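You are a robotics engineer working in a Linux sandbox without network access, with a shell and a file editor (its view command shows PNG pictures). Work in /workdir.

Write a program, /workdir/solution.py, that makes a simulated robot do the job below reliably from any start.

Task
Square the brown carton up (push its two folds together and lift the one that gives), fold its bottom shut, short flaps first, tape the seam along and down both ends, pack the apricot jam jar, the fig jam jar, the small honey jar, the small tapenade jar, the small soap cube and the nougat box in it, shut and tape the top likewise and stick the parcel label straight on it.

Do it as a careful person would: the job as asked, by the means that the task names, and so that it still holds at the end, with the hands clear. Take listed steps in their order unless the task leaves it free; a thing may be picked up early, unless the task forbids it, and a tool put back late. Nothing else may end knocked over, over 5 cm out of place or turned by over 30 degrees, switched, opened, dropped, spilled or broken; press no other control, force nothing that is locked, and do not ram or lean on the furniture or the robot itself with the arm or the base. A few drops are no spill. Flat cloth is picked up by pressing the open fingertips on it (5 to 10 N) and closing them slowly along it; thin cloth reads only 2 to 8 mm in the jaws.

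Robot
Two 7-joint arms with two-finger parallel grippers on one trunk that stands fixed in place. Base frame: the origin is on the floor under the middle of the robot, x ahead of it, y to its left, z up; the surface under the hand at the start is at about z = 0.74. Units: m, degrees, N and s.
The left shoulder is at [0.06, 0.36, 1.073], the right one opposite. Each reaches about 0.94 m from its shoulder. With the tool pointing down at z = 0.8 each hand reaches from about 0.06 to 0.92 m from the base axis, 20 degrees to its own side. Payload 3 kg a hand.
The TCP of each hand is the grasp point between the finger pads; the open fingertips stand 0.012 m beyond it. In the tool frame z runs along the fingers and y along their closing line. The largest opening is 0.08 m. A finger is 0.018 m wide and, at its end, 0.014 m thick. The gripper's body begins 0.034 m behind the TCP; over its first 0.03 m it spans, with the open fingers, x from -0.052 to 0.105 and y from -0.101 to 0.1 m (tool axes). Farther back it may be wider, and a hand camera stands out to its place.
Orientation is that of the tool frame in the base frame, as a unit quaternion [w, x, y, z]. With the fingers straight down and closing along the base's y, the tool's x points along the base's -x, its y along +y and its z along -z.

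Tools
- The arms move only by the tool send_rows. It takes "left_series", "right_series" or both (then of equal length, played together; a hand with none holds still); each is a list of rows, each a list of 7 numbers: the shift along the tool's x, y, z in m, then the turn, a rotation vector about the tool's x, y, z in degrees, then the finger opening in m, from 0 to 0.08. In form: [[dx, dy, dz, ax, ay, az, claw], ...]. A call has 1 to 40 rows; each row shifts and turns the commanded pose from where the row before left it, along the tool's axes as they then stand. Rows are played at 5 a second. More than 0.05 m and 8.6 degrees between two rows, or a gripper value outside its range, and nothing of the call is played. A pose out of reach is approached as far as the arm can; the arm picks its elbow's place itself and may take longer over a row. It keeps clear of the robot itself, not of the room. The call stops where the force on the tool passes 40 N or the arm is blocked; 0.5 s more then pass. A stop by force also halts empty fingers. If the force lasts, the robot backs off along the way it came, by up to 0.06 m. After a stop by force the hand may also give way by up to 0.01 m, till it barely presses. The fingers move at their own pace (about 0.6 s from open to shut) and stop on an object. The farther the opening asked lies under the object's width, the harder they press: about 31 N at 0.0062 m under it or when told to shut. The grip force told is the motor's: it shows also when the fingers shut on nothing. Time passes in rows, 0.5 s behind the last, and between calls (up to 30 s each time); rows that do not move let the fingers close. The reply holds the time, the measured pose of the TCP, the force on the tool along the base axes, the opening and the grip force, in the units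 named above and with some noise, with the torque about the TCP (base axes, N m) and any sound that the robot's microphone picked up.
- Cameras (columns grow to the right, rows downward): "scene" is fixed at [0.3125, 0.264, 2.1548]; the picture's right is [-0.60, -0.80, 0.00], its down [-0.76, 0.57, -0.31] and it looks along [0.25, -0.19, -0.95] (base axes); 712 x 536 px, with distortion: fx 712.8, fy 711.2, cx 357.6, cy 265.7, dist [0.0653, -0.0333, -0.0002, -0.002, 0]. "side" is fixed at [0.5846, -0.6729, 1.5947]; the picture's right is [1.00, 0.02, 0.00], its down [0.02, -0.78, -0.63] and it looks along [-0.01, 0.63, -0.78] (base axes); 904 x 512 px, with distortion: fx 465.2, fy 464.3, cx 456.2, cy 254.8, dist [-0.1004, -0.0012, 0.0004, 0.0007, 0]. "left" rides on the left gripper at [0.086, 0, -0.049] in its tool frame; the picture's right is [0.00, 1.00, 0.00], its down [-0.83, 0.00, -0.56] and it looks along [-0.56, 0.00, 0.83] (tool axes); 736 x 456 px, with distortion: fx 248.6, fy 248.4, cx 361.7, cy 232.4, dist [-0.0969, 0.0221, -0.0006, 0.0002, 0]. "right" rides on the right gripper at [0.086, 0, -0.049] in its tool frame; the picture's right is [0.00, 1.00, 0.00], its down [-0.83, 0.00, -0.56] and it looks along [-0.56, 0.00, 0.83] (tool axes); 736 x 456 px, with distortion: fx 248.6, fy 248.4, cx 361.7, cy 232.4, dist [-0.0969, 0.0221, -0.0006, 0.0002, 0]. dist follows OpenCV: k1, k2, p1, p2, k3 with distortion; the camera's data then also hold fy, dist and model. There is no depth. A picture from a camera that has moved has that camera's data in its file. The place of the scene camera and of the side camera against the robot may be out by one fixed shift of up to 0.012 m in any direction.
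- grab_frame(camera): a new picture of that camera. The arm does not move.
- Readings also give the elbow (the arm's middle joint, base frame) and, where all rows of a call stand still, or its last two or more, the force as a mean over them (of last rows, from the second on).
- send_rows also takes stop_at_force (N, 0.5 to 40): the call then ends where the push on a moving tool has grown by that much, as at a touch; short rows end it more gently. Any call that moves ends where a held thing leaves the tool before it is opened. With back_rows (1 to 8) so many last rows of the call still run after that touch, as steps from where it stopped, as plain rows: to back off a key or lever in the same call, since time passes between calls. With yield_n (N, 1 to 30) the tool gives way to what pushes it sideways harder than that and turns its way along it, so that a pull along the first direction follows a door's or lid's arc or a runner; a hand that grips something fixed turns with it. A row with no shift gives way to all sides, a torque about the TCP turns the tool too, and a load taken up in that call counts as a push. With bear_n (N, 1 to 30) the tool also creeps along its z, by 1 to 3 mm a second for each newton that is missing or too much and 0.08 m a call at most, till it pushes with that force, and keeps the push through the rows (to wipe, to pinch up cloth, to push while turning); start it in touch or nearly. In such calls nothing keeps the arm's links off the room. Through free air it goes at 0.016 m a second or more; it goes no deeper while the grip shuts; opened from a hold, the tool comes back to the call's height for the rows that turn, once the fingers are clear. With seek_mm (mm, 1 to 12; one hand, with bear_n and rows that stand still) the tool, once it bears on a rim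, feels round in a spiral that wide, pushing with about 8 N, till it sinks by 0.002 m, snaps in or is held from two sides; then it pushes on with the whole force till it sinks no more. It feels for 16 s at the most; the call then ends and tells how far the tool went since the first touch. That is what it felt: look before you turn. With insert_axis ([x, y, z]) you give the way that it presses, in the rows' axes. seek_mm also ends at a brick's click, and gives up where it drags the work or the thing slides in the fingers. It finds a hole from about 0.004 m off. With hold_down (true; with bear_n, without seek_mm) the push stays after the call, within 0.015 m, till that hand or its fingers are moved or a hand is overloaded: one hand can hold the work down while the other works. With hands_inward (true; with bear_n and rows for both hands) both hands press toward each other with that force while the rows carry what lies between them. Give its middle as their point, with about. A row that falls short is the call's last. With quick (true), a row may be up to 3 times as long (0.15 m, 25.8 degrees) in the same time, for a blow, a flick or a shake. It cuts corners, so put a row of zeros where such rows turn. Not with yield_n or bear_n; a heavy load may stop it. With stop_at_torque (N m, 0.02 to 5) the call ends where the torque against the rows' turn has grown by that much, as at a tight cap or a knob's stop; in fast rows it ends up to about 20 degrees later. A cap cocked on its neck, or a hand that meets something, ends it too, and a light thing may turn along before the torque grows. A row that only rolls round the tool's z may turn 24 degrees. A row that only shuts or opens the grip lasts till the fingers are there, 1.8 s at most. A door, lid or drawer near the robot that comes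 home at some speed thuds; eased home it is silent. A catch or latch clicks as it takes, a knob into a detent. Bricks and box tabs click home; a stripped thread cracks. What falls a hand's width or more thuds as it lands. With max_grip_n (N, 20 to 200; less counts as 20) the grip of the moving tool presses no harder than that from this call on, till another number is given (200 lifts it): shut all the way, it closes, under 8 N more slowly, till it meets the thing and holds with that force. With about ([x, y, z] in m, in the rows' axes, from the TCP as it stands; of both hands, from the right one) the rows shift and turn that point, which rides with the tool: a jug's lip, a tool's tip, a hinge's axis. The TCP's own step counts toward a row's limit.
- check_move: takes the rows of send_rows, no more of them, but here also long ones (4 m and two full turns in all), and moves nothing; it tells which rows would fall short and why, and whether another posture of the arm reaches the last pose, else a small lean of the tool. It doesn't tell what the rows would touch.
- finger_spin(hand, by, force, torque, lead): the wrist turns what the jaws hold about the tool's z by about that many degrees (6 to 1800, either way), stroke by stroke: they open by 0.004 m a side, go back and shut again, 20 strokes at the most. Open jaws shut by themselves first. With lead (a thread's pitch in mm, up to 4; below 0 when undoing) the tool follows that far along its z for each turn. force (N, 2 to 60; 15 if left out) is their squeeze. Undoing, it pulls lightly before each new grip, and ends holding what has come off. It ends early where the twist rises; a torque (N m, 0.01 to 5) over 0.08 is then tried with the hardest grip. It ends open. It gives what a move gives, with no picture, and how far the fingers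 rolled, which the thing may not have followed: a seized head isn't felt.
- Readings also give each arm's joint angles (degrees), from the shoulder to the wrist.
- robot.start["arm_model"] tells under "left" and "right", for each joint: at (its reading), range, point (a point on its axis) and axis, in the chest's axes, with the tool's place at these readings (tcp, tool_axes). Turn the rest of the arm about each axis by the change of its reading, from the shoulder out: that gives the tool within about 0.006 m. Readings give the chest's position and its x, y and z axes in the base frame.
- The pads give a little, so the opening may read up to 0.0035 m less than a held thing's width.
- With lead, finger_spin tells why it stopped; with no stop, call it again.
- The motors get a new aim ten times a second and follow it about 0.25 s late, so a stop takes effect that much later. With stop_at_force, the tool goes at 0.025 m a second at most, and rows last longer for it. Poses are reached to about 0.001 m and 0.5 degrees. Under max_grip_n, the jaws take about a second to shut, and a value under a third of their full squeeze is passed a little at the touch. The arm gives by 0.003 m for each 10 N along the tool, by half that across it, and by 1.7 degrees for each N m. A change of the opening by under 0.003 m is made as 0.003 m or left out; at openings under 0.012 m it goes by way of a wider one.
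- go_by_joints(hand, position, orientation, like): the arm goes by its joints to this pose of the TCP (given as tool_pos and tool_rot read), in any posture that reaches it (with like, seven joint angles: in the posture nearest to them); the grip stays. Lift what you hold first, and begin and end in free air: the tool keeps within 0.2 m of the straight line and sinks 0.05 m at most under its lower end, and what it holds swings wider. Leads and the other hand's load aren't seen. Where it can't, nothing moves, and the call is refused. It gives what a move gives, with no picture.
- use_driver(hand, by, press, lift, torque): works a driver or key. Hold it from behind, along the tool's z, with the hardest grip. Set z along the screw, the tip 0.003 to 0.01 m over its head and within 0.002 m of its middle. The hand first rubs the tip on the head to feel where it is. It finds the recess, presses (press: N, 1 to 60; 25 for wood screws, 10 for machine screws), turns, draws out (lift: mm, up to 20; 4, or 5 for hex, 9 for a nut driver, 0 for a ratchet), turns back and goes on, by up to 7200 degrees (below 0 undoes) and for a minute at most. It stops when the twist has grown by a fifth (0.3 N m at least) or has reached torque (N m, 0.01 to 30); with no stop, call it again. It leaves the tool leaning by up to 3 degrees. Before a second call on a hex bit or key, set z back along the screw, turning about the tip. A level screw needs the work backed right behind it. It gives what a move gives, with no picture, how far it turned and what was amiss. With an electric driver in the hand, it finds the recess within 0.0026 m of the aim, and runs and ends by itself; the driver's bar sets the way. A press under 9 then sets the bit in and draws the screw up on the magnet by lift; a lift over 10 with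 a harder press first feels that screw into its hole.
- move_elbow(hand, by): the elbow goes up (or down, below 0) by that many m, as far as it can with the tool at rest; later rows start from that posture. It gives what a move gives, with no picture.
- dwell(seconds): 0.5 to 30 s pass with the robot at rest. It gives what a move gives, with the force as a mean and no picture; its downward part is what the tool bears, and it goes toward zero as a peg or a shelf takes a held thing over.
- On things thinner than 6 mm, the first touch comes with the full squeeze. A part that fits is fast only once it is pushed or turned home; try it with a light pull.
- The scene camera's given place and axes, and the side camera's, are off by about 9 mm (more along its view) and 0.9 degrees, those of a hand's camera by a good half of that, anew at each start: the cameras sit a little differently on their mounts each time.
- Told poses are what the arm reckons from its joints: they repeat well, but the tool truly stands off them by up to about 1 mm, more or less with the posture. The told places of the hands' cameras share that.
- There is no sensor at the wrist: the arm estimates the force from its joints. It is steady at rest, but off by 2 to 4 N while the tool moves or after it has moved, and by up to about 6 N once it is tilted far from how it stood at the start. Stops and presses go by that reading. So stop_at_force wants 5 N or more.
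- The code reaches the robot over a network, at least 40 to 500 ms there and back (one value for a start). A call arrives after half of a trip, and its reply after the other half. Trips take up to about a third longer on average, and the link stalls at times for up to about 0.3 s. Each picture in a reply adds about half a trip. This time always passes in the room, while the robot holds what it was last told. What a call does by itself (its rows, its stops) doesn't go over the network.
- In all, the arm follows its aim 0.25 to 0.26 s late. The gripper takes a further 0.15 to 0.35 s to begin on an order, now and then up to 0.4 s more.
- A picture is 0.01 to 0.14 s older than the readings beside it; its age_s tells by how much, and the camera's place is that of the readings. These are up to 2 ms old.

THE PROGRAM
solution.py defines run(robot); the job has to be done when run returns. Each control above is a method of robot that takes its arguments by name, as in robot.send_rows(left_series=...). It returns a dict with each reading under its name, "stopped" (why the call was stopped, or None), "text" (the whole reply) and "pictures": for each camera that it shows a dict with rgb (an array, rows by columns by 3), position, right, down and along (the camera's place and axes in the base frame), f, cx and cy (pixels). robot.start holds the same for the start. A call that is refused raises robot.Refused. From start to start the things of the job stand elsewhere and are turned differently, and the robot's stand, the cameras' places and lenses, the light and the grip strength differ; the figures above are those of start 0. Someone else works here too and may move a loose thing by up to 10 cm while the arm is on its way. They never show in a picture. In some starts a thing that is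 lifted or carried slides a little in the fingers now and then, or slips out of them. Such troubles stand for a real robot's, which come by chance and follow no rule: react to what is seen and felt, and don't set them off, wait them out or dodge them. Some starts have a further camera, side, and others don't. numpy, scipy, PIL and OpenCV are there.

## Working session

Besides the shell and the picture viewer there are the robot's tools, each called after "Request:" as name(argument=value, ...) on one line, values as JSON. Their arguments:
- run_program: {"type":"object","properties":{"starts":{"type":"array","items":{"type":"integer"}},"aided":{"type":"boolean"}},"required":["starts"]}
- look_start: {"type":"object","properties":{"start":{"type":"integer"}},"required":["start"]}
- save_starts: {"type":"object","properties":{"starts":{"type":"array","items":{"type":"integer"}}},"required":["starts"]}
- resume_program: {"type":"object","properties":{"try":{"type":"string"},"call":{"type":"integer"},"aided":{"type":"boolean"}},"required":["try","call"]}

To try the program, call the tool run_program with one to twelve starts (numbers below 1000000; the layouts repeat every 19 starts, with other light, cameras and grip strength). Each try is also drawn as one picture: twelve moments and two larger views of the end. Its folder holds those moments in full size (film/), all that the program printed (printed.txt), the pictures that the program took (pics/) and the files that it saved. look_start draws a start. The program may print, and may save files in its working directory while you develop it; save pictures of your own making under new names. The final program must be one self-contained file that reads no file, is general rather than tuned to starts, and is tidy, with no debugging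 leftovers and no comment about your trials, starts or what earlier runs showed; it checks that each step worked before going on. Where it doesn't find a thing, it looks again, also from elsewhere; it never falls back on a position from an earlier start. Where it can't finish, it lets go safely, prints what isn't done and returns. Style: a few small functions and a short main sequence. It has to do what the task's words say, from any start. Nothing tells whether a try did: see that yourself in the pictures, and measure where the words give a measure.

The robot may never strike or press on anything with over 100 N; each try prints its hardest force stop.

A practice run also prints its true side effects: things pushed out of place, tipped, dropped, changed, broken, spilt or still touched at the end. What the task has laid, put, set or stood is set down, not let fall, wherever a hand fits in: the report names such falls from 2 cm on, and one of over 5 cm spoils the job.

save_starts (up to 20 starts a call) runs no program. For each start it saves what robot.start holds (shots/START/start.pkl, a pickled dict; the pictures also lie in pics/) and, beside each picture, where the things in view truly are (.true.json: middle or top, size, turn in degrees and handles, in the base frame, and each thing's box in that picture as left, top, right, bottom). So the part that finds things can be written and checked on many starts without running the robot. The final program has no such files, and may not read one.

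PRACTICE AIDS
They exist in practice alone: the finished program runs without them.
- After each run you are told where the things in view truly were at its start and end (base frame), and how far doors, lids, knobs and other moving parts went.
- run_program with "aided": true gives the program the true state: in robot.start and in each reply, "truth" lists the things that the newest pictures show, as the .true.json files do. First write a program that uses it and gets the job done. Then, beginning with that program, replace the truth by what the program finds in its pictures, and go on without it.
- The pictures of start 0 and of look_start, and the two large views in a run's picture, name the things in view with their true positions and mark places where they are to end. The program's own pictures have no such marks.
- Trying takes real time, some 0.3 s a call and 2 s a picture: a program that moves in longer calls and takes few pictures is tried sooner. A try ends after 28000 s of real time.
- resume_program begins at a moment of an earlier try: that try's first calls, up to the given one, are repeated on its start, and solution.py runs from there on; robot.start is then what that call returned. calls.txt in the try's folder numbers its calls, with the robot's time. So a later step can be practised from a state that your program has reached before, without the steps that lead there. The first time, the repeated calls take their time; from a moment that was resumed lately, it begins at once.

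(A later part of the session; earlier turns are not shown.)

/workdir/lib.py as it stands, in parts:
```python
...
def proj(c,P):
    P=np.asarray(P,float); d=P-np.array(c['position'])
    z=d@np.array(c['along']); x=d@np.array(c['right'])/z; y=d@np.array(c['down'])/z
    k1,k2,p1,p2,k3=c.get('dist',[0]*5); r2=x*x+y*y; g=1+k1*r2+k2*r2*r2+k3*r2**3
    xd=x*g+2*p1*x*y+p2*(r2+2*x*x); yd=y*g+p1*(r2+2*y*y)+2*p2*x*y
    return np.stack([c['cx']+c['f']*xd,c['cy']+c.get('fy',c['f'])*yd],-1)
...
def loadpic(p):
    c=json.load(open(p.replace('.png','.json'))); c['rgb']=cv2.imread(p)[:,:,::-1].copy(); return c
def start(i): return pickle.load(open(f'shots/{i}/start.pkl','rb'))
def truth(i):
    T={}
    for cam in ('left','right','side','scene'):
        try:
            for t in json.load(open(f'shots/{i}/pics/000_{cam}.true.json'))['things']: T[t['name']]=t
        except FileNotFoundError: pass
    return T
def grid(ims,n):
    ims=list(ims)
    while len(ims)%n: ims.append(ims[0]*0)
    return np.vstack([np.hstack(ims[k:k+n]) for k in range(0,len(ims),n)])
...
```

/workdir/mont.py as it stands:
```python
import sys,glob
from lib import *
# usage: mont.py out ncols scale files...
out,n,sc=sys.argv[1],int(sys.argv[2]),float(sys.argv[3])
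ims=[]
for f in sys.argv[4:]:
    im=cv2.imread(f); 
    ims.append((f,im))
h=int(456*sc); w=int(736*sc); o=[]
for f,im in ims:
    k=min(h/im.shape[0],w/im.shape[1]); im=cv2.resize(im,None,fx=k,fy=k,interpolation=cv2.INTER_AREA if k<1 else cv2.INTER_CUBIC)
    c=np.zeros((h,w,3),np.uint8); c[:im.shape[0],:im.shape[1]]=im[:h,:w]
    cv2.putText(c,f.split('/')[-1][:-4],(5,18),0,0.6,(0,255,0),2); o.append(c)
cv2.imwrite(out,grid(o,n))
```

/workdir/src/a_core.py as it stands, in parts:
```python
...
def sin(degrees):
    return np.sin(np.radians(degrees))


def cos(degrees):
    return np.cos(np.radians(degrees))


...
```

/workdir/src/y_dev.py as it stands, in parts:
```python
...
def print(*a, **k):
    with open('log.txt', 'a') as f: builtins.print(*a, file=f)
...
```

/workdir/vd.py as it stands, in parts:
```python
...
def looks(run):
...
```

```bash
cd /workdir; cat src/y_dev.py; cat e.py; cat B; cat L; cat lib.py; cat vd.py
```

```text
# ================= development harness
import builtins
def print(*a, **k):
    with open('log.txt', 'a') as f: builtins.print(*a, file=f)
np.set_printoptions(precision=4, suppress=True, linewidth=200)
V = vec
class Spy:
    def __init__(s, robot): s.r = robot; s.n = CALL0; s.start = robot.start; s.Refused = robot.Refused; s.truth = {}; s.all = {}; s.take(robot.start)
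    def take(s, rep):
        if rep.get('truth'): s.truth = {t['name']: t for t in rep['truth']}; s.all.update(s.truth)
        notes = [l for l in rep.get('text','').split('\n') if ': [' not in l and '_width' not in l and '_grasp' not in l and not l.startswith(('clock','stop'))]
        notes = [l.replace('heard: ','') for l in notes]
        if notes and 'left_tool_pos' in rep and s.n > CALL0: print('  NOTE', s.n, notes)
        if rep.get('stopped'): print('  STOP', s.n, rep['stopped'][:70])
        return rep
    def __getattr__(s, k):
        def call(**kw):
            s.n += 1; return s.take(getattr(s.r, k)(**kw))
        return call
def f0(v, k=1): return ','.join('%.0f' % x for x in np.asarray(v)*k)
def state():
    T = A.robot.truth; c = T.get('brown carton', {}); i = T.get('brown carton inside', {})
    a = {''.join(w[0] for w in k.split()[2:4]).upper(): t['now'] for k, t in T.items() if 'now' in t}
    w = [180-v if k=='BW' else v for k,v in a.items() if k[1]=='W']
    return ('th %.0f ' % w[0] if w else '') + ' '.join('%s:%.0f' % kv for kv in sorted(a.items()) if kv[0][1]!='W' and abs(kv[1])>1.5) + (f" in {f0(i['top'],1000)} y{i['yaw']:.0f}" if i else '') + (f" t{c['tilt']}" if c else '')
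def dbg(tag='', q=False, hands='lr'):
    r = A.reading
    print(f'#{A.robot.n}', tag, *[f"|{h[0]} {f0(A.pose(h)[0],1000)} e {f0(A.lag(h),1000)} F {f0(r[h+'_force'])}" + (f" w {1000*r[h+'_width']:.1f}" if r[h+'_grasp_force']>3 else '') + (f" q {f0(r[h+'_joint angles'])}" if q else '') for h in HANDS if h[0] in hands], '|', state())
def dump(word='carton'):
    for k,t in A.robot.truth.items():
        if word in k: print('  ', k.replace('brown carton',''), t.get('centre',t.get('top')), t.get('pivot',''), t.get('now',''), t.get('yaw',''), t.get('tilt',''))
import json
def eyes_snap(tag, *cams):
    T = {}
    for c in cams:
        p = A.look(c); T.update(A.robot.truth)
        with open('looks.jsonl', 'a') as f:
            f.write(json.dumps(dict(tag=tag, cam=c, call=A.robot.n, position=list(map(float,p['position'])), truth=A.robot.truth,
                   pose=[A.pose(h)[0].tolist()+A.pose(h)[1].ravel().tolist()+[A.width(h)] for h in HANDS]))+'\n')
    A.robot.truth = T
    return T
def true_thing(name, tag, *cams):
    T = eyes_snap(tag, *cams)
    T = A.robot.all
    return V(*T[name]['centre'][:2], T[name]['yaw'])
def true_box(guess, top, tag, hands=HANDS):
    A.park({h: V(guess.x-0.02, guess.y, TABLE+top+0.17)+0.2*SIDES[h] for h in hands})
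    T = eyes_snap(tag, *hands, *([] if len(hands)>1 else ['scene'])); t = T.get('brown carton inside'); base = round(guess.yaw/90)*90
    if t: b = Box(t['top'][0], t['top'][1], (t['yaw']-base+90)%180-90+base, guess.height)
    else:
        b = Box(*T['brown carton']['centre'][:2], (T['brown carton']['yaw']-base+90)%180-90+base, guess.height)
        s = np.sign((V(*T['brown carton back wall']['centre']) - b.at()) @ b.across)
        b = Box(*b.at(0, s*HALF_WIDE)[:2], b.yaw, b.height)
    dbg((tag, f0(b[:2],1000), round(b.yaw), 'off', f0(V(*b[:2])-guess[:2],1000)),0,'')
    return b
def true_flat(tag):
    t = eyes_snap(tag, 'left', 'right').get('brown carton inside') or A.robot.all['brown carton inside']; y = t['yaw']
    return V(*(V(*t['top']) + turn(Z, y) @ V(0.07, 0.042, 0))[:2], y)
ENDS=[(10,28),(0,14)]
def st_calib(a):
    a.home(); eyes_snap('cal','left','right')
    for x,y,z,yaw,tilt in ((0.58,0.36,1.0,60,0),(0.66,0.3,0.98,0,34),(0.58,0.24,1.0,-60,0),(0.52,0.36,0.98,0,0)):
        a.move({h:(V(x,y*s[1],z),turn(Z,yaw*s[1])@lean(-X,-tilt,-1)) for h,s in SIDES.items()}); eyes_snap('cal','left','right')
    a.park({h:V(0.58,0.16*s[1],1.04) for h,s in SIDES.items()})
def st_square(a):
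    flat=true_flat('flat'); T=a.robot.all; g=T['green tape gun']
    things=np.array([(*T[k.name]['centre'][:2],0.06) for k in GOODS]+[(*(V(*g['centre'])+turn(Z,g['yaw'])@V(u,v,0))[:2],r) for u,v,r in ((0.035,0.0075,0.06),(-0.06,-0.017,0.02),(-0.12,-0.017,0.02))])
    ys=np.arange(-0.12,0.121,0.005); place=free_place(flat,flat_outline(flat[2]),things,np.linspace(0.56,0.73-0.17*abs(cos(flat[2])),8),flat[1]+ys); print(flat,place)
    if np.linalg.norm(place-flat[:2])>0.012:
        a.home(); drag_flat(a,flat,place); a.park({h:V(0.54,place[1],1.04)+0.2*s for h,s in SIDES.items()}); flat=true_flat('flat'); print(flat)
    place=free_place(V(0.57,(flat[1]-0.01)/2),flat_outline(-90),things,[0.57],(flat[1]-0.01)/2+ys)
    y0=float(free_place(V(0.57,-0.02),np.array([(u,v) for u in np.linspace(-0.1,0.13,6) for v in (-0.14,0.14)]),things,[0.57],np.arange(-0.08,0.046,0.005))[1])
    slide_flat(a,flat,place); x,y=square_up(a,place)
    a.park({h:V(x-0.04,y,1.06)+0.2*s for h,s in SIDES.items()})
    c=true_thing('brown carton','tube','left','right'); dbg(('tube',c,x,y),0,'')
    a.home('left')
    stand_up(a, V(c[0]-0.119,c[1],0.885), ON_FLAPS, (0.6+HALF_WIDE,y0))
    return Box(0.6,y0,90,ON_FLAPS)
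def st_bottom(a,box):
    place=box[:2]
    box=true_box(box,0.235,'b_open')
    bend_pair(a, box, box.along, 0, 112, [(75,75)]*2, 1)
    box=true_box(box,0.235,'b_short'); a.home('left')
    return st_bottom2(a,swing_round(a, box, (0.61,place[1])))
def st_bottom2(a,box):
    box=true_box(box,0.235,'b_swung')
    bend_pair(a, box, box.across, 0, -58, [(5,5)]*2)
    box=true_box(box,0.235,'b_spread')
    fold_long_flaps(a, box); st_tape(a,box)
    box=true_box(box,ON_FLAPS,'b_taped'); ends(a,box); return box
def ends(a,box):
    a.move({'left':(V(0.42,box.y+0.2,1.06),down(-25)),'right':(box.at(0.15,-0.17,0.14),down(110))}); eyes_snap('ends','left','right'); a.home()
def st_tape(a,box):
    box=true_box(box,box.height,'held',['right'])
    a.home('right'); gun=true_thing('green tape gun','gun_far','right')
    a.go('right',V(gun[0],gun[1],0.94),down(gun[2])); gun=true_thing('green tape gun','gun','right')
    held=take_gun(a, gun); run_tape(a, box); put_gun_back(a,*held)
def st_flip(a,box,y0):
    tip_over(a, box, (0.62,y0)); a.park({h:V(0.5,y0,1.1)+0.2*s for h,s in SIDES.items()}); eyes_snap('on_end','left','right'); dump('left top flap'); dump('right top flap')
    a.home('left')
    stand_up(a, V(0.62-ON_FLAPS,y0,TABLE+0.2045), ON_BOTTOM, (0.57+HALF_LONG,y0))
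    return true_box(Box(0.57,y0,0,ON_BOTTOM),0.168,'t_open')
def over_ends(a,box):
    a.move({'left':(box.at(-0.15,0.15,0.17),down(0)), 'right':(box.at(0.1,-0.15,0.17),down(90))})
def st_spread(a,box):
    bend_pair(a, box, box.across, 0, (-148,-125), [(0,5)]*2)
    box=true_box(box,0.168,'t_long'); over_ends(a,box)
    bend_pair(a, box, -box.along, 0, -100, ENDS)
    return true_box(box,0.168,'t_spread')
def st_pack(a,box):
    a.home('right')
    for g in GOODS:
        for k in range(3):
            t=a.robot.all[g.name]['centre']
            a.go('left',V(t[0]-0.03,t[1],0.96),down(0),0.08); at=true_thing(g.name,'good_far','left')
            if pack(a, box, g, at): break
        a.go('left',box.at(-0.01,0,0.16),down(0),0.08); T=eyes_snap('packed','left'); t=T.get(g.name); print(g.name, t and (f0(V(*t['centre'])-box.at(),1000),t['yaw'],t['tilt']))
    return true_box(box,0.168,'t_packed')
def st_top(a,box):
    over_ends(a,box); bend_pair(a, box, -box.along, -50, 116, ENDS)
    box=true_box(box,0.168,'t_short')
    bend_pair(a, box, box.across, (-80,-68), 0, [(35,35)]*2)
    box=true_box(box,0.168,'t_raised')
    fold_long_flaps(a, box); st_tape(a,box)
    return true_box(box,ON_BOTTOM,'t_taped')
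def st_label(a,box):
    a.home(); t=true_thing('parcel label','label_far','right')
    a.go('right',V(t[0]-0.03,t[1],0.96),down(0)); t=true_thing('parcel label','label','right')+V(0,0,90)
    lay_label(a,box,take_label(a,t))
    true_box(box,ON_BOTTOM,'done'); dump('label'); ends(a,box)
def whole(a):
    st_calib(a); box=st_square(a); y0=box.y
    rest(a,st_bottom(a,box),y0)
def rest(a,box,y0):
    box=st_flip(a,box,y0); box=st_spread(a,box); box=st_pack(a,box); box=st_top(a,box); st_label(a,box)
def run(robot):
    global A
    A = Arms(Spy(robot))
    try: experiment(A)
    except (Failed, robot.Refused) as e:
        print('FAILED', e); dbg('abort', 1); eyes_snap('abort', 'scene', 'left', 'right')
CALL0=0
def experiment(a): whole(a)
#!/bin/bash
cat src/*.py e.py > solution.py; python chk.py
#!/bin/bash
# L [width] [run dir]
R=${2:-$(ls -d runs/* | tail -1)}; echo $R $(date +%T); cat $(find $R -name log.txt) | grep -v "NOTE [0-9]* \['heard: rip[, rip]*'\]" | sed -e 's/[BFLR][BT]:-\?0 //g' -e 's/ 0\./ ./g;s/-0\./-./g;s/\[0\./[./g;s/  */ /g' | cut -c1-${1:-220}
import pickle, cv2, numpy as np, json
def proj(c,P):
    P=np.asarray(P,float); d=P-np.array(c['position'])
    z=d@np.array(c['along']); x=d@np.array(c['right'])/z; y=d@np.array(c['down'])/z
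    k1,k2,p1,p2,k3=c.get('dist',[0]*5); r2=x*x+y*y; g=1+k1*r2+k2*r2*r2+k3*r2**3
    xd=x*g+2*p1*x*y+p2*(r2+2*x*x); yd=y*g+p1*(r2+2*y*y)+2*p2*x*y
    return np.stack([c['cx']+c['f']*xd,c['cy']+c.get('fy',c['f'])*yd],-1)
def ray(c,uv):
    K=np.array([[c['f'],0,c['cx']],[0,c.get('fy',c['f']),c['cy']],[0,0,1]])
    n=cv2.undistortPointsIter(np.array(uv,float).reshape(-1,1,2),K,np.array(c['dist'],float),None,None,(3,50,1e-9)).reshape(-1,2)
    return n[:,:1]*np.array(c['right'])+n[:,1:]*np.array(c['down'])+np.array(c['along'])
def onz(c,uv,z):
    r=ray(c,uv); p=np.array(c['position']); return p+r*((z-p[2])/r[:,2:])
def top(c,z,x0=0.3,x1=1.1,y0=-0.65,y1=0.65,s=0.002):
    xs=np.arange(x1,x0,-s); ys=np.arange(y1,y0,-s)
    X,Y=np.meshgrid(xs,ys,indexing='ij')
    uv=proj(c,np.stack([X,Y,X*0+z],-1)).astype(np.float32)
    return cv2.remap(c['rgb'],uv[...,0],uv[...,1],cv2.INTER_CUBIC)
def loadpic(p):
    c=json.load(open(p.replace('.png','.json'))); c['rgb']=cv2.imread(p)[:,:,::-1].copy(); return c
def start(i): return pickle.load(open(f'shots/{i}/start.pkl','rb'))
def truth(i):
    T={}
    for cam in ('left','right','side','scene'):
        try:
            for t in json.load(open(f'shots/{i}/pics/000_{cam}.true.json'))['things']: T[t['name']]=t
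        except FileNotFoundError: pass
    return T
def grid(ims,n):
    ims=list(ims)
    while len(ims)%n: ims.append(ims[0]*0)
    return np.vstack([np.hstack(ims[k:k+n]) for k in range(0,len(ims),n)])
def tri(obs):
    A=np.zeros((3,3));b=np.zeros(3)
    for c,uv in obs:
        r=ray(c,uv)[0]; r/=np.linalg.norm(r); M=np.eye(3)-np.outer(r,r); A+=M; b+=M@np.array(c['position'])
    p=np.linalg.solve(A,b); return p,[float(np.round(np.linalg.norm(proj(c,p)-uv),1)) for c,uv in obs]
np.set_printoptions(precision=4, suppress=True, linewidth=200)
"""Offline access to the pictures of a run."""
import json, glob, os
from lib import *
def looks(run):
    pics=[(f,json.load(open(f))['position']) for f in sorted(glob.glob(run+'/pics/*.json')) if 'true' not in f and not os.path.basename(f).startswith('000')]
    out=[]; k=0
    for l in open(run+'/looks.jsonl'):
        d=json.loads(l); j=k
        while j<len(pics) and not (d['cam'] in pics[j][0].split('/')[-1] and np.abs(np.array(pics[j][1])-d['position']).max()<2e-4): j+=1
        if j==len(pics): continue
        k=j+1; d['file']=pics[j][0].replace('.json','.png'); out.append(d)
    return out
if __name__=='__main__':
    import sys,subprocess
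    L=looks(sys.argv[1]); tags=sys.argv[4:]
    fs=[d['file'] for d in L if d['tag'] in tags and d['cam']!='scene']
    subprocess.run(['python','mont.py','v/m.png',sys.argv[2],sys.argv[3]]+fs)
```

```bash
cd /workdir; for s in 38 39 41 46 52; do echo == $s; grep -n -E "gun|STOP|FAILED|NOTE.*(thud|left the)" $(find runs/058_start$s -name log.txt) | cut -c1-200; done; ls runs/058_start38 runs/058_start38/film; tail -8 runs/058_start38/calls.txt | cut -c1-300; diff <(grep -A12 "def take_gun" src_056/c_box.py) <(grep -A12 "def take_gun" src/c_box.py)
```

```text
== 38
39:#97 gun |l 581,-15,922 e -1,-1,6 F 2,2,8 |r 559,-302,771 e 1,0,2 F -2,1,6 w 22.0 | th 90 BB:90 FB:90 LB:90 RB:90 in 601,-17,900 y-180 t90
40:#98 gun up |r 559,-302,800 e 1,0,1 F 0,1,-5 w 22.0 | th 90 BB:90 FB:90 LB:90 RB:90 in 601,-17,900 y-180 t90
41:  NOTE 99 ['thud']
42:  STOP 99 stopped in row 13 (right hand): the held thing left the tool; the comm
43:FAILED stopped in row 13 (right hand): the held thing left the tool; the commanded pose is now the measured one
== 39
39:#97 gun |l 576,-24,922 e 0,-1,5 F -1,-0,9 |r 618,-334,769 e 0,1,-0 F -1,-1,-0 w 22.0 | th 90 BB:90 FB:90 LB:90 RB:90 in 597,-22,900 y-180 t90
40:#98 gun up |r 618,-334,798 e -0,1,-1 F -0,1,-2 w 22.0 | th 90 BB:90 FB:90 LB:90 RB:90 in 597,-22,900 y-180 t90
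75:  STOP 130 stopped in row 6 (right hand): the held thing left the tool; the comma
76:FAILED stopped in row 6 (right hand): the held thing left the tool; the commanded pose is now the measured one
== 41
39:#97 gun |l 577,-42,922 e -0,-1,5 F 0,0,9 |r 624,-357,769 e -0,2,0 F -1,-1,1 w 21.9 | th 90 BB:90 FB:90 LB:90 RB:90 in 601,-43,900 y-180 t90
40:#98 gun up |r 624,-357,799 e -0,2,0 F 0,-1,-4 w 21.9 | th 90 BB:90 FB:90 LB:90 RB:90 in 601,-43,900 y-180 t90
75:FAILED the tape gun finds no card to press on
== 46
36:#89 gun |l 575,2,922 e -0,-0,5 F -2,1,7 |r 589,-259,769 e -1,2,0 F -3,-0,5 w 21.9 | th 89 BB:90 FB:90 LB:90 RB:90 in 599,-4,900 y-180 t90
37:#90 gun up |r 589,-260,799 e -1,2,0 F 2,1,-6 w 21.9 | th 89 BB:90 FB:90 LB:90 RB:90 in 599,-4,900 y-180 t90
38:  NOTE 91 ['thud']
39:  STOP 91 stopped in row 13 (right hand): the held thing left the tool; the comm
40:FAILED stopped in row 13 (right hand): the held thing left the tool; the commanded pose is now the measured one
== 52
38:#96 gun |l 574,54,922 e -0,-1,5 F -2,-3,8 |r 599,-183,769 e -1,1,0 F -2,1,-1 w 21.9 | th 90 BB:90 FB:90 LB:90 RB:90 in 595,54,900 y-179 t90
39:#97 gun up |r 599,-184,798 e -1,0,-1 F -1,1,-4 w 21.9 | th 90 BB:90 FB:90 LB:90 RB:90 in 596,54,900 y-179 t90
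98:  STOP 213 stopped in row 5 (left hand): the held thing left the tool; the comman
99:FAILED stopped in row 5 (left hand): the held thing left the tool; the commanded pose is now the measured one
runs/058_start38:
calls.txt
film
film.png
log.txt
looks.jsonl
pics
printed.txt
solution.py

runs/058_start38/film:
00_0s.png
01_21s.png
02_33s.png
03_55s.png
04_79s.png
05_92s.png
06_118s.png
07_134s.png
08_161s.png
09_192s.png
10_207s.png
11_226s.png
95 215.2 s send_rows
96 216.6 s send_rows
97 218.8 s send_rows
98 220.2 s send_rows
99 224.3 s send_rows
100 224.7 s grab_frame
101 225.1 s grab_frame
102 225.6 s grab_frame
```

```bash
cd /workdir; python - <<'E'
from lib import *
T=truth(0)
for k,t in T.items():
    if 'gun' in k or 'tape' in k: print(k,t)
s=start(0); print([k for k in s.keys()]); print(s['text'][:1500])
E
grep -l "left the tool" runs/*/log.txt runs/*/*/log.txt 2>/dev/null; for f in $(grep -l "left the tool" runs/*/log.txt 2>/dev/null); do echo $f; grep -B3 -A1 "left the tool" $f | cut -c1-200; done | head -60
```

```text
small tapenade jar {'name': 'small tapenade jar', 'centre': [0.739, 0.247, 0.774], 'size': [0.049, 0.049, 0.058], 'yaw': -134.0, 'tilt': 0, 'foot_top_z': [0.745, 0.803], 'box': [239, 300, 267, 329]}
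['stopped', 'text', 'clock', 'left_tool_pos', 'left_tool_rot', 'left_force', 'left_torque', 'left_width', 'left_grasp_force', 'left_joint angles', 'left_elbow', 'right_tool_pos', 'right_tool_rot', 'right_force', 'right_torque', 'right_width', 'right_grasp_force', 'right_joint angles', 'right_elbow', 'chest position', 'chest axes', 'pictures', 'arm_model']
clock: 0.0
left_tool_pos: [0.4068, 0.3649, 1.0456]
left_tool_rot: [-0.001, 0.0, 1.0, 0.0]
left_force: [0.0, 0.0, 0.0]
left_torque: [0.0, 0.0, 0.0]
left_width: 0.08
left_grasp_force: 0.1
left_joint angles: [-5.2, -34.9, 4.3, 155.7, 2.8, 59.2, -3.1]
left_elbow: [-0.052, 0.344, 1.379]
right_tool_pos: [0.4838, -0.0435, 0.9835]
right_tool_rot: [0.0, 0.0, 1.0, 0.0]
right_force: [0.0, 0.0, 0.0]
right_torque: [0.0, 0.0, 0.0]
right_width: 0.08
right_grasp_force: 0.2
right_joint angles: [31.0, 3.1, 5.8, 128.6, -0.4, 48.3, 37.1]
right_elbow: [0.1401, -0.3021, 1.3839]
chest position: [-0.0, -0.0001, 1.073]
chest axes: [[1.0, -0.0004, 0.0], [0.0004, 1.0, 0.0], [0.0, 0.0, 1.0]]
runs/050_start11/log.txt
runs/058_start38/log.txt
runs/058_start39/log.txt
runs/058_start46/log.txt
runs/058_start52/log.txt
runs/050_start11/log.txt
#90 ('held', '565,-15', 0, 'off', '-12,-18') | th 89 BB:90 FB:90 LB:90 RB:90 in 565,-15,898 y180 t91
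#97 gun |l 513,9,920 e 1,2,6 F -0,1,13 |r 599,-313,769 e -3,1,-0 F -4,-1,4 w 22.0 | th 89 BB:90 FB:90 LB:90 RB:90 in 565,-15,898 y180 t91
  NOTE 98 ['heard: thud']
  STOP 98 stopped in row 10 (right hand): the held thing left the tool; the comm
FAILED stopped in row 10 (right hand): the held thing left the tool; the commanded pose is now the measured one
#98 abort |l 513,9,922 e 0,2,8 F 2,1,3 q 31,13,12,139,34,-2,-38 |r 601,-314,1049 e 0,0,0 F -1,-1,0 w 0.0 q -16,1,21,121,-0,58,5 | th 89 BB:89 FB:89 LB:90 RB:90 in 565,-15,899 y180 t91
runs/058_start38/log.txt
#97 gun |l 581,-15,922 e -1,-1,6 F 2,2,8 |r 559,-302,771 e 1,0,2 F -2,1,6 w 22.0 | th 90 BB:90 FB:90 LB:90 RB:90 in 601,-17,900 y-180 t90
#98 gun up |r 559,-302,800 e 1,0,1 F 0,1,-5 w 22.0 | th 90 BB:90 FB:90 LB:90 RB:90 in 601,-17,900 y-180 t90
  NOTE 99 ['thud']
  STOP 99 stopped in row 13 (right hand): the held thing left the tool; the comm
FAILED stopped in row 13 (right hand): the held thing left the tool; the commanded pose is now the measured one
#99 abort |l 581,-16,925 e -1,-2,8 F 2,0,3 q 38,20,1,125,33,5,-39 |r 560,-301,1050 e 0,0,0 F 0,1,1 w 0.0 q -9,-6,16,129,2,57,11 | th 90 BB:87 FB:87 LB:90 RB:90 in 601,-18,900 y-180 t90
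runs/058_start39/log.txt
  NOTE 126 ['snap']
   roll 126 -113,-52 > -20,-22 w22.0 -5,-1
   roll 127 -182,30 > 18,-10 w22.0 0,-0
  STOP 130 stopped in row 6 (right hand): the held thing left the tool; the comma
FAILED stopped in row 6 (right hand): the held thing left the tool; the commanded pose is now the measured one
#130 abort |l 547,198,1107 e 0,0,0 F 2,-0,0 q -18,-9,35,122,6,66,-76 |r 619,-334,847 e 0,0,0 F -2,-1,1 w 0.0 q -1,22,4,126,-2,32,4 | th 90 BB:90 FB:90 RB:90 in 598,-19,900 y-179 t90
runs/058_start46/log.txt
#89 gun |l 575,2,922 e -0,-0,5 F -2,1,7 |r 589,-259,769 e -1,2,0 F -3,-0,5 w 21.9 | th 89 BB:90 FB:90 LB:90 RB:90 in 599,-4,900 y-180 t90
#90 gun up |r 589,-260,799 e -1,2,0 F 2,1,-6 w 21.9 | th 89 BB:90 FB:90 LB:90 RB:90 in 599,-4,900 y-180 t90
  NOTE 91 ['thud']
  STOP 91 stopped in row 13 (right hand): the held thing left the tool; the comm
FAILED stopped in row 13 (right hand): the held thing left the tool; the commanded pose is now the measured one
#91 abort |l 575,1,924 e -0,-1,8 F -0,-0,4 q 28,19,10,129,27,3,-35 |r 589,-260,1049 e 0,0,0 F 1,-1,0 w 0.0 q 0,-0,10,122,0,58,7 | th 89 BB:87 FB:86 LB:90 RB:90 in 599,-5,900 y-180 t90
runs/058_start52/log.txt
#201 in |l 628,81,807 e 1,2,1 F -2,-1,-2 w 40.7 | th 90 BB:90 FB:90 FT:-76 RB:90 RT:-50 in 575,43,747 y0 t90
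fig jam jar ('69,35,-63', -167.0, 0)
#212 got |l 773,344,799 e 2,2,1 F -0,0,1 w 40.7 | th 90 BT:-65 FB:90 FT:-76 RB:90 RT:-50 in 575,43,747 y0 t90
  STOP 213 stopped in row 5 (left hand): the held thing left the tool; the comman
FAILED stopped in row 5 (left hand): the held thing left the tool; the commanded pose is now the measured one
#213 abort |l 772,345,915 e 0,0,0 F -1,-1,2 q -11,39,16,86,-12,56,-82 |r 449,-279,1079 e -1,1,-1 F 1,3,-3 q -17,-30,26,144,14,64,0 | th 90 BT:-65 FB:90 FT:-76 RB:90 RT:-50 in 575,43,747 y0 t90
```

```bash
cd /workdir; for s in 39 41 52; do echo == $s; sed -n '/gun up/,/b_taped\|FAILED/p' runs/058_start$s/log.txt | sed -e "s/NOTE [0-9]* //; s/[][']//g" | tr -s ' ' | awk '/^ ?(rip|snap|thud)/{printf "<%s> ", $0; next}{print}' | cut -c1-110; done; grep -h " got" runs/056_start6/log.txt | cut -c1-80
```

```text
== 39
#98 gun up |r 618,-334,798 e -0,1,-1 F -0,1,-2 w 22.0 | th 90 BB:90 FB:90 LB:90 RB:90 in 597,-22,900 y-180 t90
 roll 102 131,-52 > 5,-2 w22.0 0,-3
 roll 103 125,-52 > 1,-8 w22.0 -1,-1
 roll 104 113,-52 > 13,-8 w22.0 2,-0
 roll 105 108,-52 > 53,-16 w22.0 5,-1
 roll 106 107,-52 > 58,-10 w22.0 5,-2
 roll 107 106,-52 > 64,-12 w22.0 5,-2
 roll 108 105,-52 > 66,-9 w22.0 7,-1
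 roll 109 104,-52 > 68,-7 w22.0 6,-1
< rip>  roll 110 103,-2 > 54,-21 w22.4 3,-3
 roll 111 99,14 > -7,-2 w22.0 1,-2
< rip>  roll 112 89,11 > -15,26 w22.0 2,6
< rip, rip>  roll 113 36,11 > -9,24 w22.0 0,6
#114 flank |l 577,36,922 e 0,-0,4 F -1,1,10 | th 90 BB:90 FB:90 LB:90 RB:90 in 596,-22,900 y-180 t90
< rip, rip, rip, rip, rip> < rip>  roll 116 -95,10 > 16,12 w22.0 -1,2
 roll 117 -129,-6 > 10,-8 w22.0 1,-1
 roll 118 -124,-6 > 3,-16 w22.0 -0,-0
 roll 119 -117,-6 > -3,-24 w22.0 -4,-1
< rip>  roll 120 -115,-6 > -16,-29 w22.0 -6,-0
 roll 121 -114,-6 > -20,-35 w22.0 -5,-0
 roll 122 -113,-6 > -22,-36 w22.0 -8,-1
< rip>  roll 123 -112,-30 > -25,-41 w22.0 -6,-2
< rip>  roll 124 -112,-52 > -23,-33 w22.0 -6,1
 roll 125 -112,-52 > -5,-16 w22.0 -2,-2
< snap>  roll 126 -113,-52 > -20,-22 w22.0 -5,-1
 roll 127 -182,30 > 18,-10 w22.0 0,-0
 STOP 130 stopped in row 6 (right hand): the held thing left the tool; the comma
FAILED stopped in row 6 (right hand): the held thing left the tool; the commanded pose is now the measured one
== 41
#98 gun up |r 624,-357,799 e -0,2,0 F 0,-1,-4 w 21.9 | th 90 BB:90 FB:90 LB:90 RB:90 in 601,-43,900 y-180 t90
 roll 102 131,-52 > -5,4 w21.9 -1,-1
 roll 103 125,-52 > -8,7 w21.9 -0,-2
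 roll 104 113,-52 > 24,1 w21.9 2,-1
 roll 105 110,-52 > 47,-3 w21.9 4,-1
 roll 106 109,-52 > 58,-7 w21.9 4,-1
 roll 107 108,-52 > 66,-9 w21.9 5,-2
< rip>  roll 108 107,-2 > 68,-11 w21.9 5,-1
 roll 109 103,14 > -5,4 w21.9 -0,-2
< rip>  roll 110 93,11 > -19,23 w21.9 0,4
 roll 111 93,10 > -25,31 w21.9 0,7
 roll 112 93,9 > -29,41 w21.9 0,7
< rip, rip>  roll 113 36,9 > -4,38 w21.9 1,10
#114 flank |l 582,16,921 e 1,1,4 F -0,-0,9 | th 90 BB:90 FB:90 LB:90 RB:90 in 601,-43,900 y-180 t90
< rip, rip, rip, rip, rip> < rip>  roll 116 -95,8 > 24,32 w21.9 -0,3
 roll 117 -129,-6 > -1,1 w21.9 -1,1
 roll 118 -124,-6 > -0,3 w21.9 -3,-1
 roll 119 -117,-6 > -0,-2 w21.9 -2,-2
 roll 120 -114,-6 > -6,3 w21.9 -5,-2
 roll 121 -112,-6 > -7,-9 w21.9 -4,-1
 roll 122 -110,-6 > -10,-12 w21.9 -5,-1
 roll 123 -109,-6 > -14,-7 w21.9 -5,-1
 roll 124 -107,-6 > -11,-3 w21.9 -5,-1
 roll 125 -105,-6 > -15,2 w21.9 -4,-2
< rip>  roll 126 -103,-6 > -13,-5 w21.9 -5,-2
 roll 127 -102,-6 > -19,-3 w21.9 -5,-2
 roll 128 -100,-6 > -13,-5 w21.9 -6,-1
 roll 129 -99,-6 > -19,-7 w21.9 -5,-1
 roll 130 -97,-6 > -17,-6 w21.9 -5,-1
FAILED the tape gun finds no card to press on
== 52
#97 gun up |r 599,-184,798 e -1,0,-1 F -1,1,-4 w 21.9 | th 90 BB:90 FB:90 LB:90 RB:90 in 596,54,900 y-179 t90
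 roll 101 131,-52 > 3,-7 w21.9 0,-2
 roll 102 125,-52 > 1,-7 w21.9 -0,-3
 roll 103 113,-52 > 20,-8 w21.9 2,-4
 roll 104 109,-52 > 56,-23 w21.9 4,-4
 roll 105 108,-52 > 64,-25 w21.9 5,-4
 roll 106 107,-52 > 76,-23 w21.9 7,-4
< rip>  roll 107 106,-2 > 69,-35 w22.1 4,-5
 roll 108 102,14 > -2,-14 w21.9 1,-4
< rip>  roll 109 92,11 > -12,16 w21.9 3,4
 roll 110 92,10 > -19,26 w21.9 3,6
< rip, rip>  roll 111 36,10 > -16,26 w21.9 3,6
#112 flank |l 576,114,922 e 0,1,4 F -2,-3,9 | th 90 BB:90 FB:90 LB:90 RB:90 in 595,54,900 y-180 t90
< rip, rip, rip, rip, rip> < rip>  roll 114 -95,9 > 21,18 w22.1 -0,2
 roll 115 -129,-6 > 4,-16 w21.9 1,-2
 roll 116 -124,-6 > 2,-13 w21.9 -1,-3
 roll 117 -117,-6 > 0,-17 w21.9 -2,-4
 roll 118 -114,-6 > -13,-19 w21.9 -5,-4
< rip>  roll 119 -113,-6 > -21,-31 w21.9 -6,-4
 roll 120 -112,-6 > -27,-32 w21.9 -7,-5
< rip>  roll 121 -111,-30 > -15,-42 w21.9 -5,-2
< rip>  roll 122 -111,-52 > -13,-34 w21.9 -2,-2
 roll 123 -111,-52 > 14,-3 w21.9 -1,-4
< snap>  roll 124 -112,-52 > -14,-15 w21.9 -4,-4
 roll 125 -181,30 > 12,-11 w21.9 -2,-4
#134 (b_taped, 601,58, 3, off, -12,11) | th 90 BB:90 FB:90 LB:90 RB:90 in 601,58,900 y-177 t90
#174 got |l 668,181,798 e 0,-1,0 F -2,-1,0 w 40.5 | th 90 BT:-77 FB:90 FT:-76 RB
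#187 got |l 748,199,797 e -0,0,-1 F -1,0,0 w 40.7 | th 90 BT:-77 FB:90 FT:-76 LT
#200 got |l 650,265,798 e 0,0,-1 F -0,-0,-0 w 40.6 | th 90 BT:-77 FB:90 FT:-76 L
#213 got |l 731,282,798 e 1,-0,0 F -1,-0,1 w 40.6 | th 90 BT:-77 FB:90 FT:-76 LT
#226 got |l 687,100,787 e 1,1,-1 F 0,-0,0 w 45.6 | th 90 BB:90 FB:90 FT:-76 RB:9
#239 got |l 767,117,786 e 1,1,0 F -0,-0,1 w 49.6 | th 90 BT:-77 FB:90 FT:-76 RB:
```

```bash
cd /workdir; python vd.py runs/058_start52 2 1.0 ends b_taped; cat mont.py
```

```text
import sys,glob
from lib import *
# usage: mont.py out ncols scale files...
out,n,sc=sys.argv[1],int(sys.argv[2]),float(sys.argv[3])
ims=[]
for f in sys.argv[4:]:
    im=cv2.imread(f); 
    ims.append((f,im))
h=int(456*sc); w=int(736*sc); o=[]
for f,im in ims:
    k=min(h/im.shape[0],w/im.shape[1]); im=cv2.resize(im,None,fx=k,fy=k,interpolation=cv2.INTER_AREA if k<1 else cv2.INTER_CUBIC)
    c=np.zeros((h,w,3),np.uint8); c[:im.shape[0],:im.shape[1]]=im[:h,:w]
    cv2.putText(c,f.split('/')[-1][:-4],(5,18),0,0.6,(0,255,0),2); o.append(c)
cv2.imwrite(out,grid(o,n))
```

View /workdir/v/m.png

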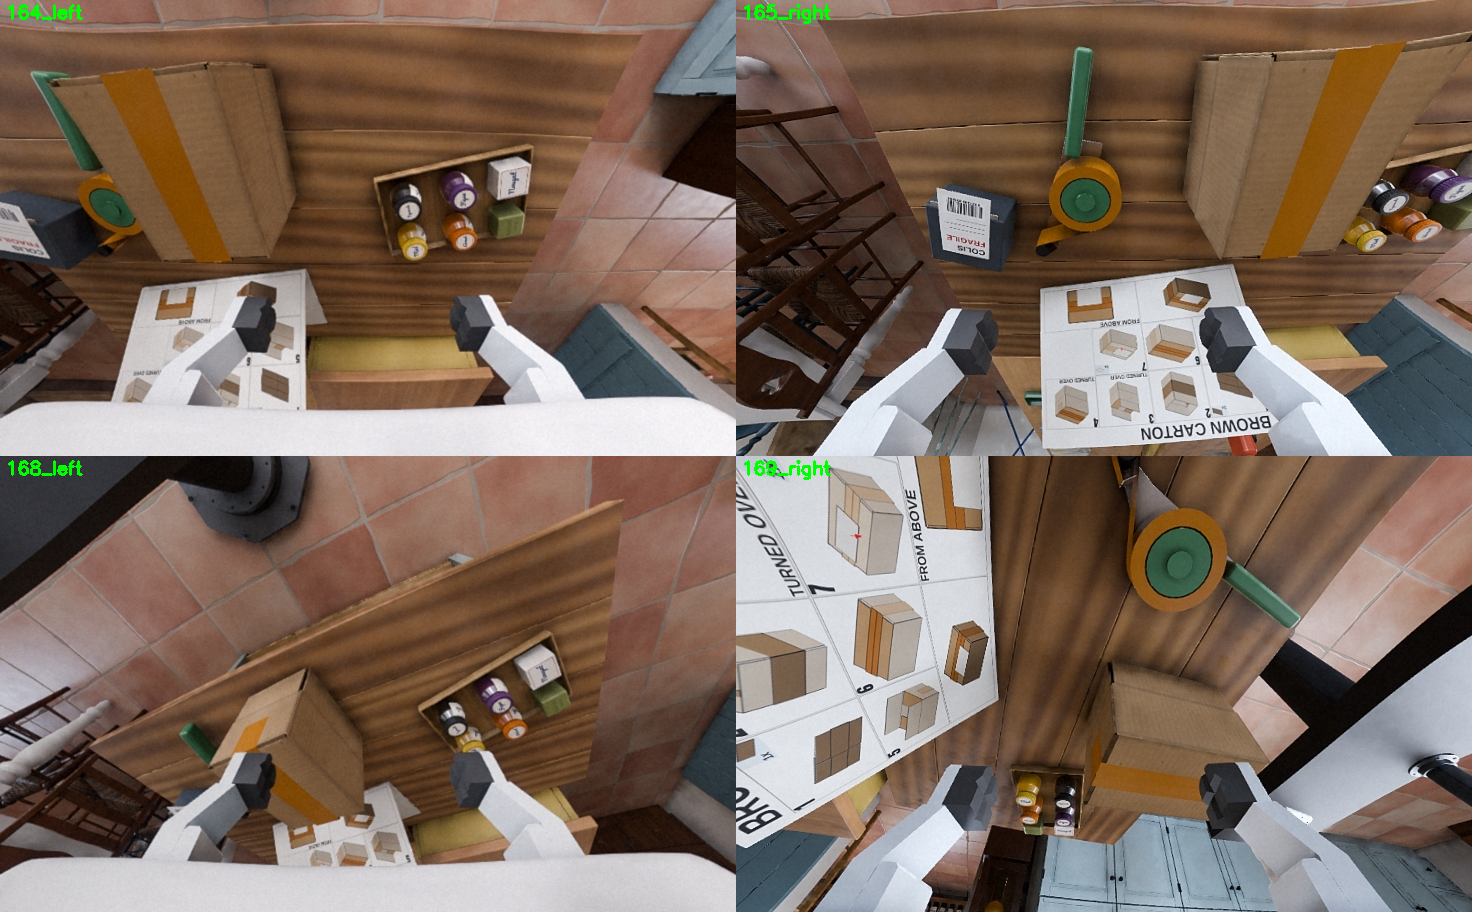

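```bash
cd /workdir; cat > tabs.py <<'E'
import sys
from vd import *
out=[]
for run in sys.argv[1:]:
  L=looks(run)
  for i,d in enumerate(L):
    if d['tag']!='ends': continue
    t=None
    for e in L[i::-1]:
        if 'brown carton inside' in e['truth']: t=e['truth']['brown carton inside']; break
    c=loadpic(d['file']); y=np.radians((t['yaw']+90)%180-90); al=np.array([np.cos(y),np.sin(y),0]); ac=np.array([-np.sin(y),np.cos(y),0])
    s=-1 if d['cam']=='left' else 1
    top=0.9065 if t['top'][2]>0.85 else 0.838
    U,W=np.meshgrid(np.arange(-0.09,0.09,0.0005),np.arange(0.02,-0.1,-0.0005))
    P=np.array([*t['top'][:2],top])+s*0.103*al+U[...,None]*ac+W[...,None]*np.array([0,0,1])
    uv=proj(c,P).astype(np.float32); im=cv2.remap(c['rgb'],uv[...,0],uv[...,1],cv2.INTER_CUBIC)[:,:,::-1].copy()
    for k in range(0,9): cv2.line(im,(0,40+20*k),(12,40+20*k),(0,255,0),1)
    cv2.putText(im,run[5:]+' '+('near' if s<0 else 'far'),(15,15),0,0.5,(0,255,0),1); out.append(im)
cv2.imwrite('v/m.png',grid(out,4))
E
python tabs.py runs/058_start52
```

```text
(no output)
```

View /workdir/v/m.png

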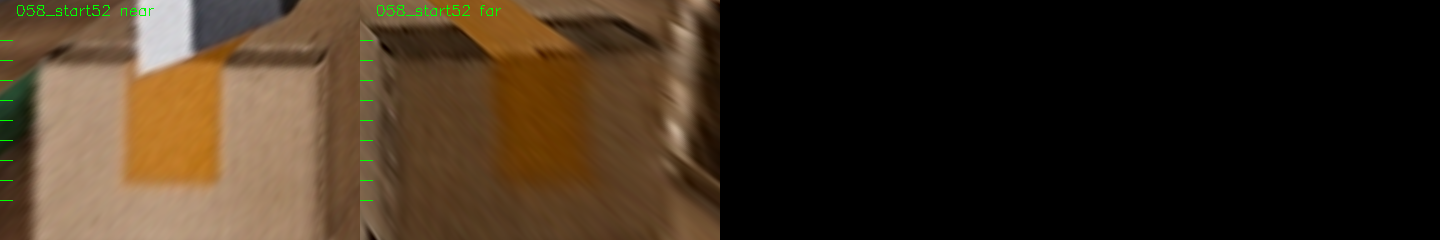

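```bash
cd /workdir; python - <<'E'
from vd import *
import subprocess
fs=[]
for s in (38,39,41,46,50,52,54,56):
    L=looks(f'runs/058_start{s}'); d=[d for d in L if d['tag']=='flat'][s%2]; fs.append(d['file'])
L=looks('runs/058_start52'); print([d['tag']+d['cam'][0] for d in L])
fs+= [d['file'] for d in L if d['tag']=='cal' and d['cam']=='left'][:4]
subprocess.run(['python','mont.py','v/m.png','3','0.75']+fs)
print(json.load(open(fs[0].replace('.png','.json'))))
E
```

```text
['call', 'calr', 'call', 'calr', 'call', 'calr', 'call', 'calr', 'call', 'calr', 'flatl', 'flatr', 'flatl', 'flatr', 'tubel', 'tuber', 'b_openl', 'b_openr', 'b_shortl', 'b_shortr', 'b_swungl', 'b_swungr', 'b_spreadl', 'b_spreadr', 'heldr', 'helds', 'gun_farr', 'gunr', 'gun_heldr', 'b_tapedl', 'b_tapedr', 'endsl', 'endsr', 'on_endl', 'on_endr', 't_openl', 't_openr', 't_longl', 't_longr', 't_spreadl', 't_spreadr', 'good_farl', 'good_nearl', 'good_heldl', 'packedl', 'good_farl', 'good_nearl', 'good_heldl', 'packedl', 'good_farl', 'good_nearl', 'aborts', 'abortl', 'abortr']
{'position': [0.4941, 0.1598, 1.0888], 'right': [0.0036, 1.0, 0.0059], 'down': [0.8276, -0.0063, 0.5614], 'along': [0.5614, 0.0028, -0.8276], 'f': 248.6, 'cx': 361.7, 'cy': 232.4, 'fy': 248.4, 'dist': [-0.0969, 0.0221, -0.0006, 0.0002, 0], 'model': 'radial', 'age_s': 0.029}
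```

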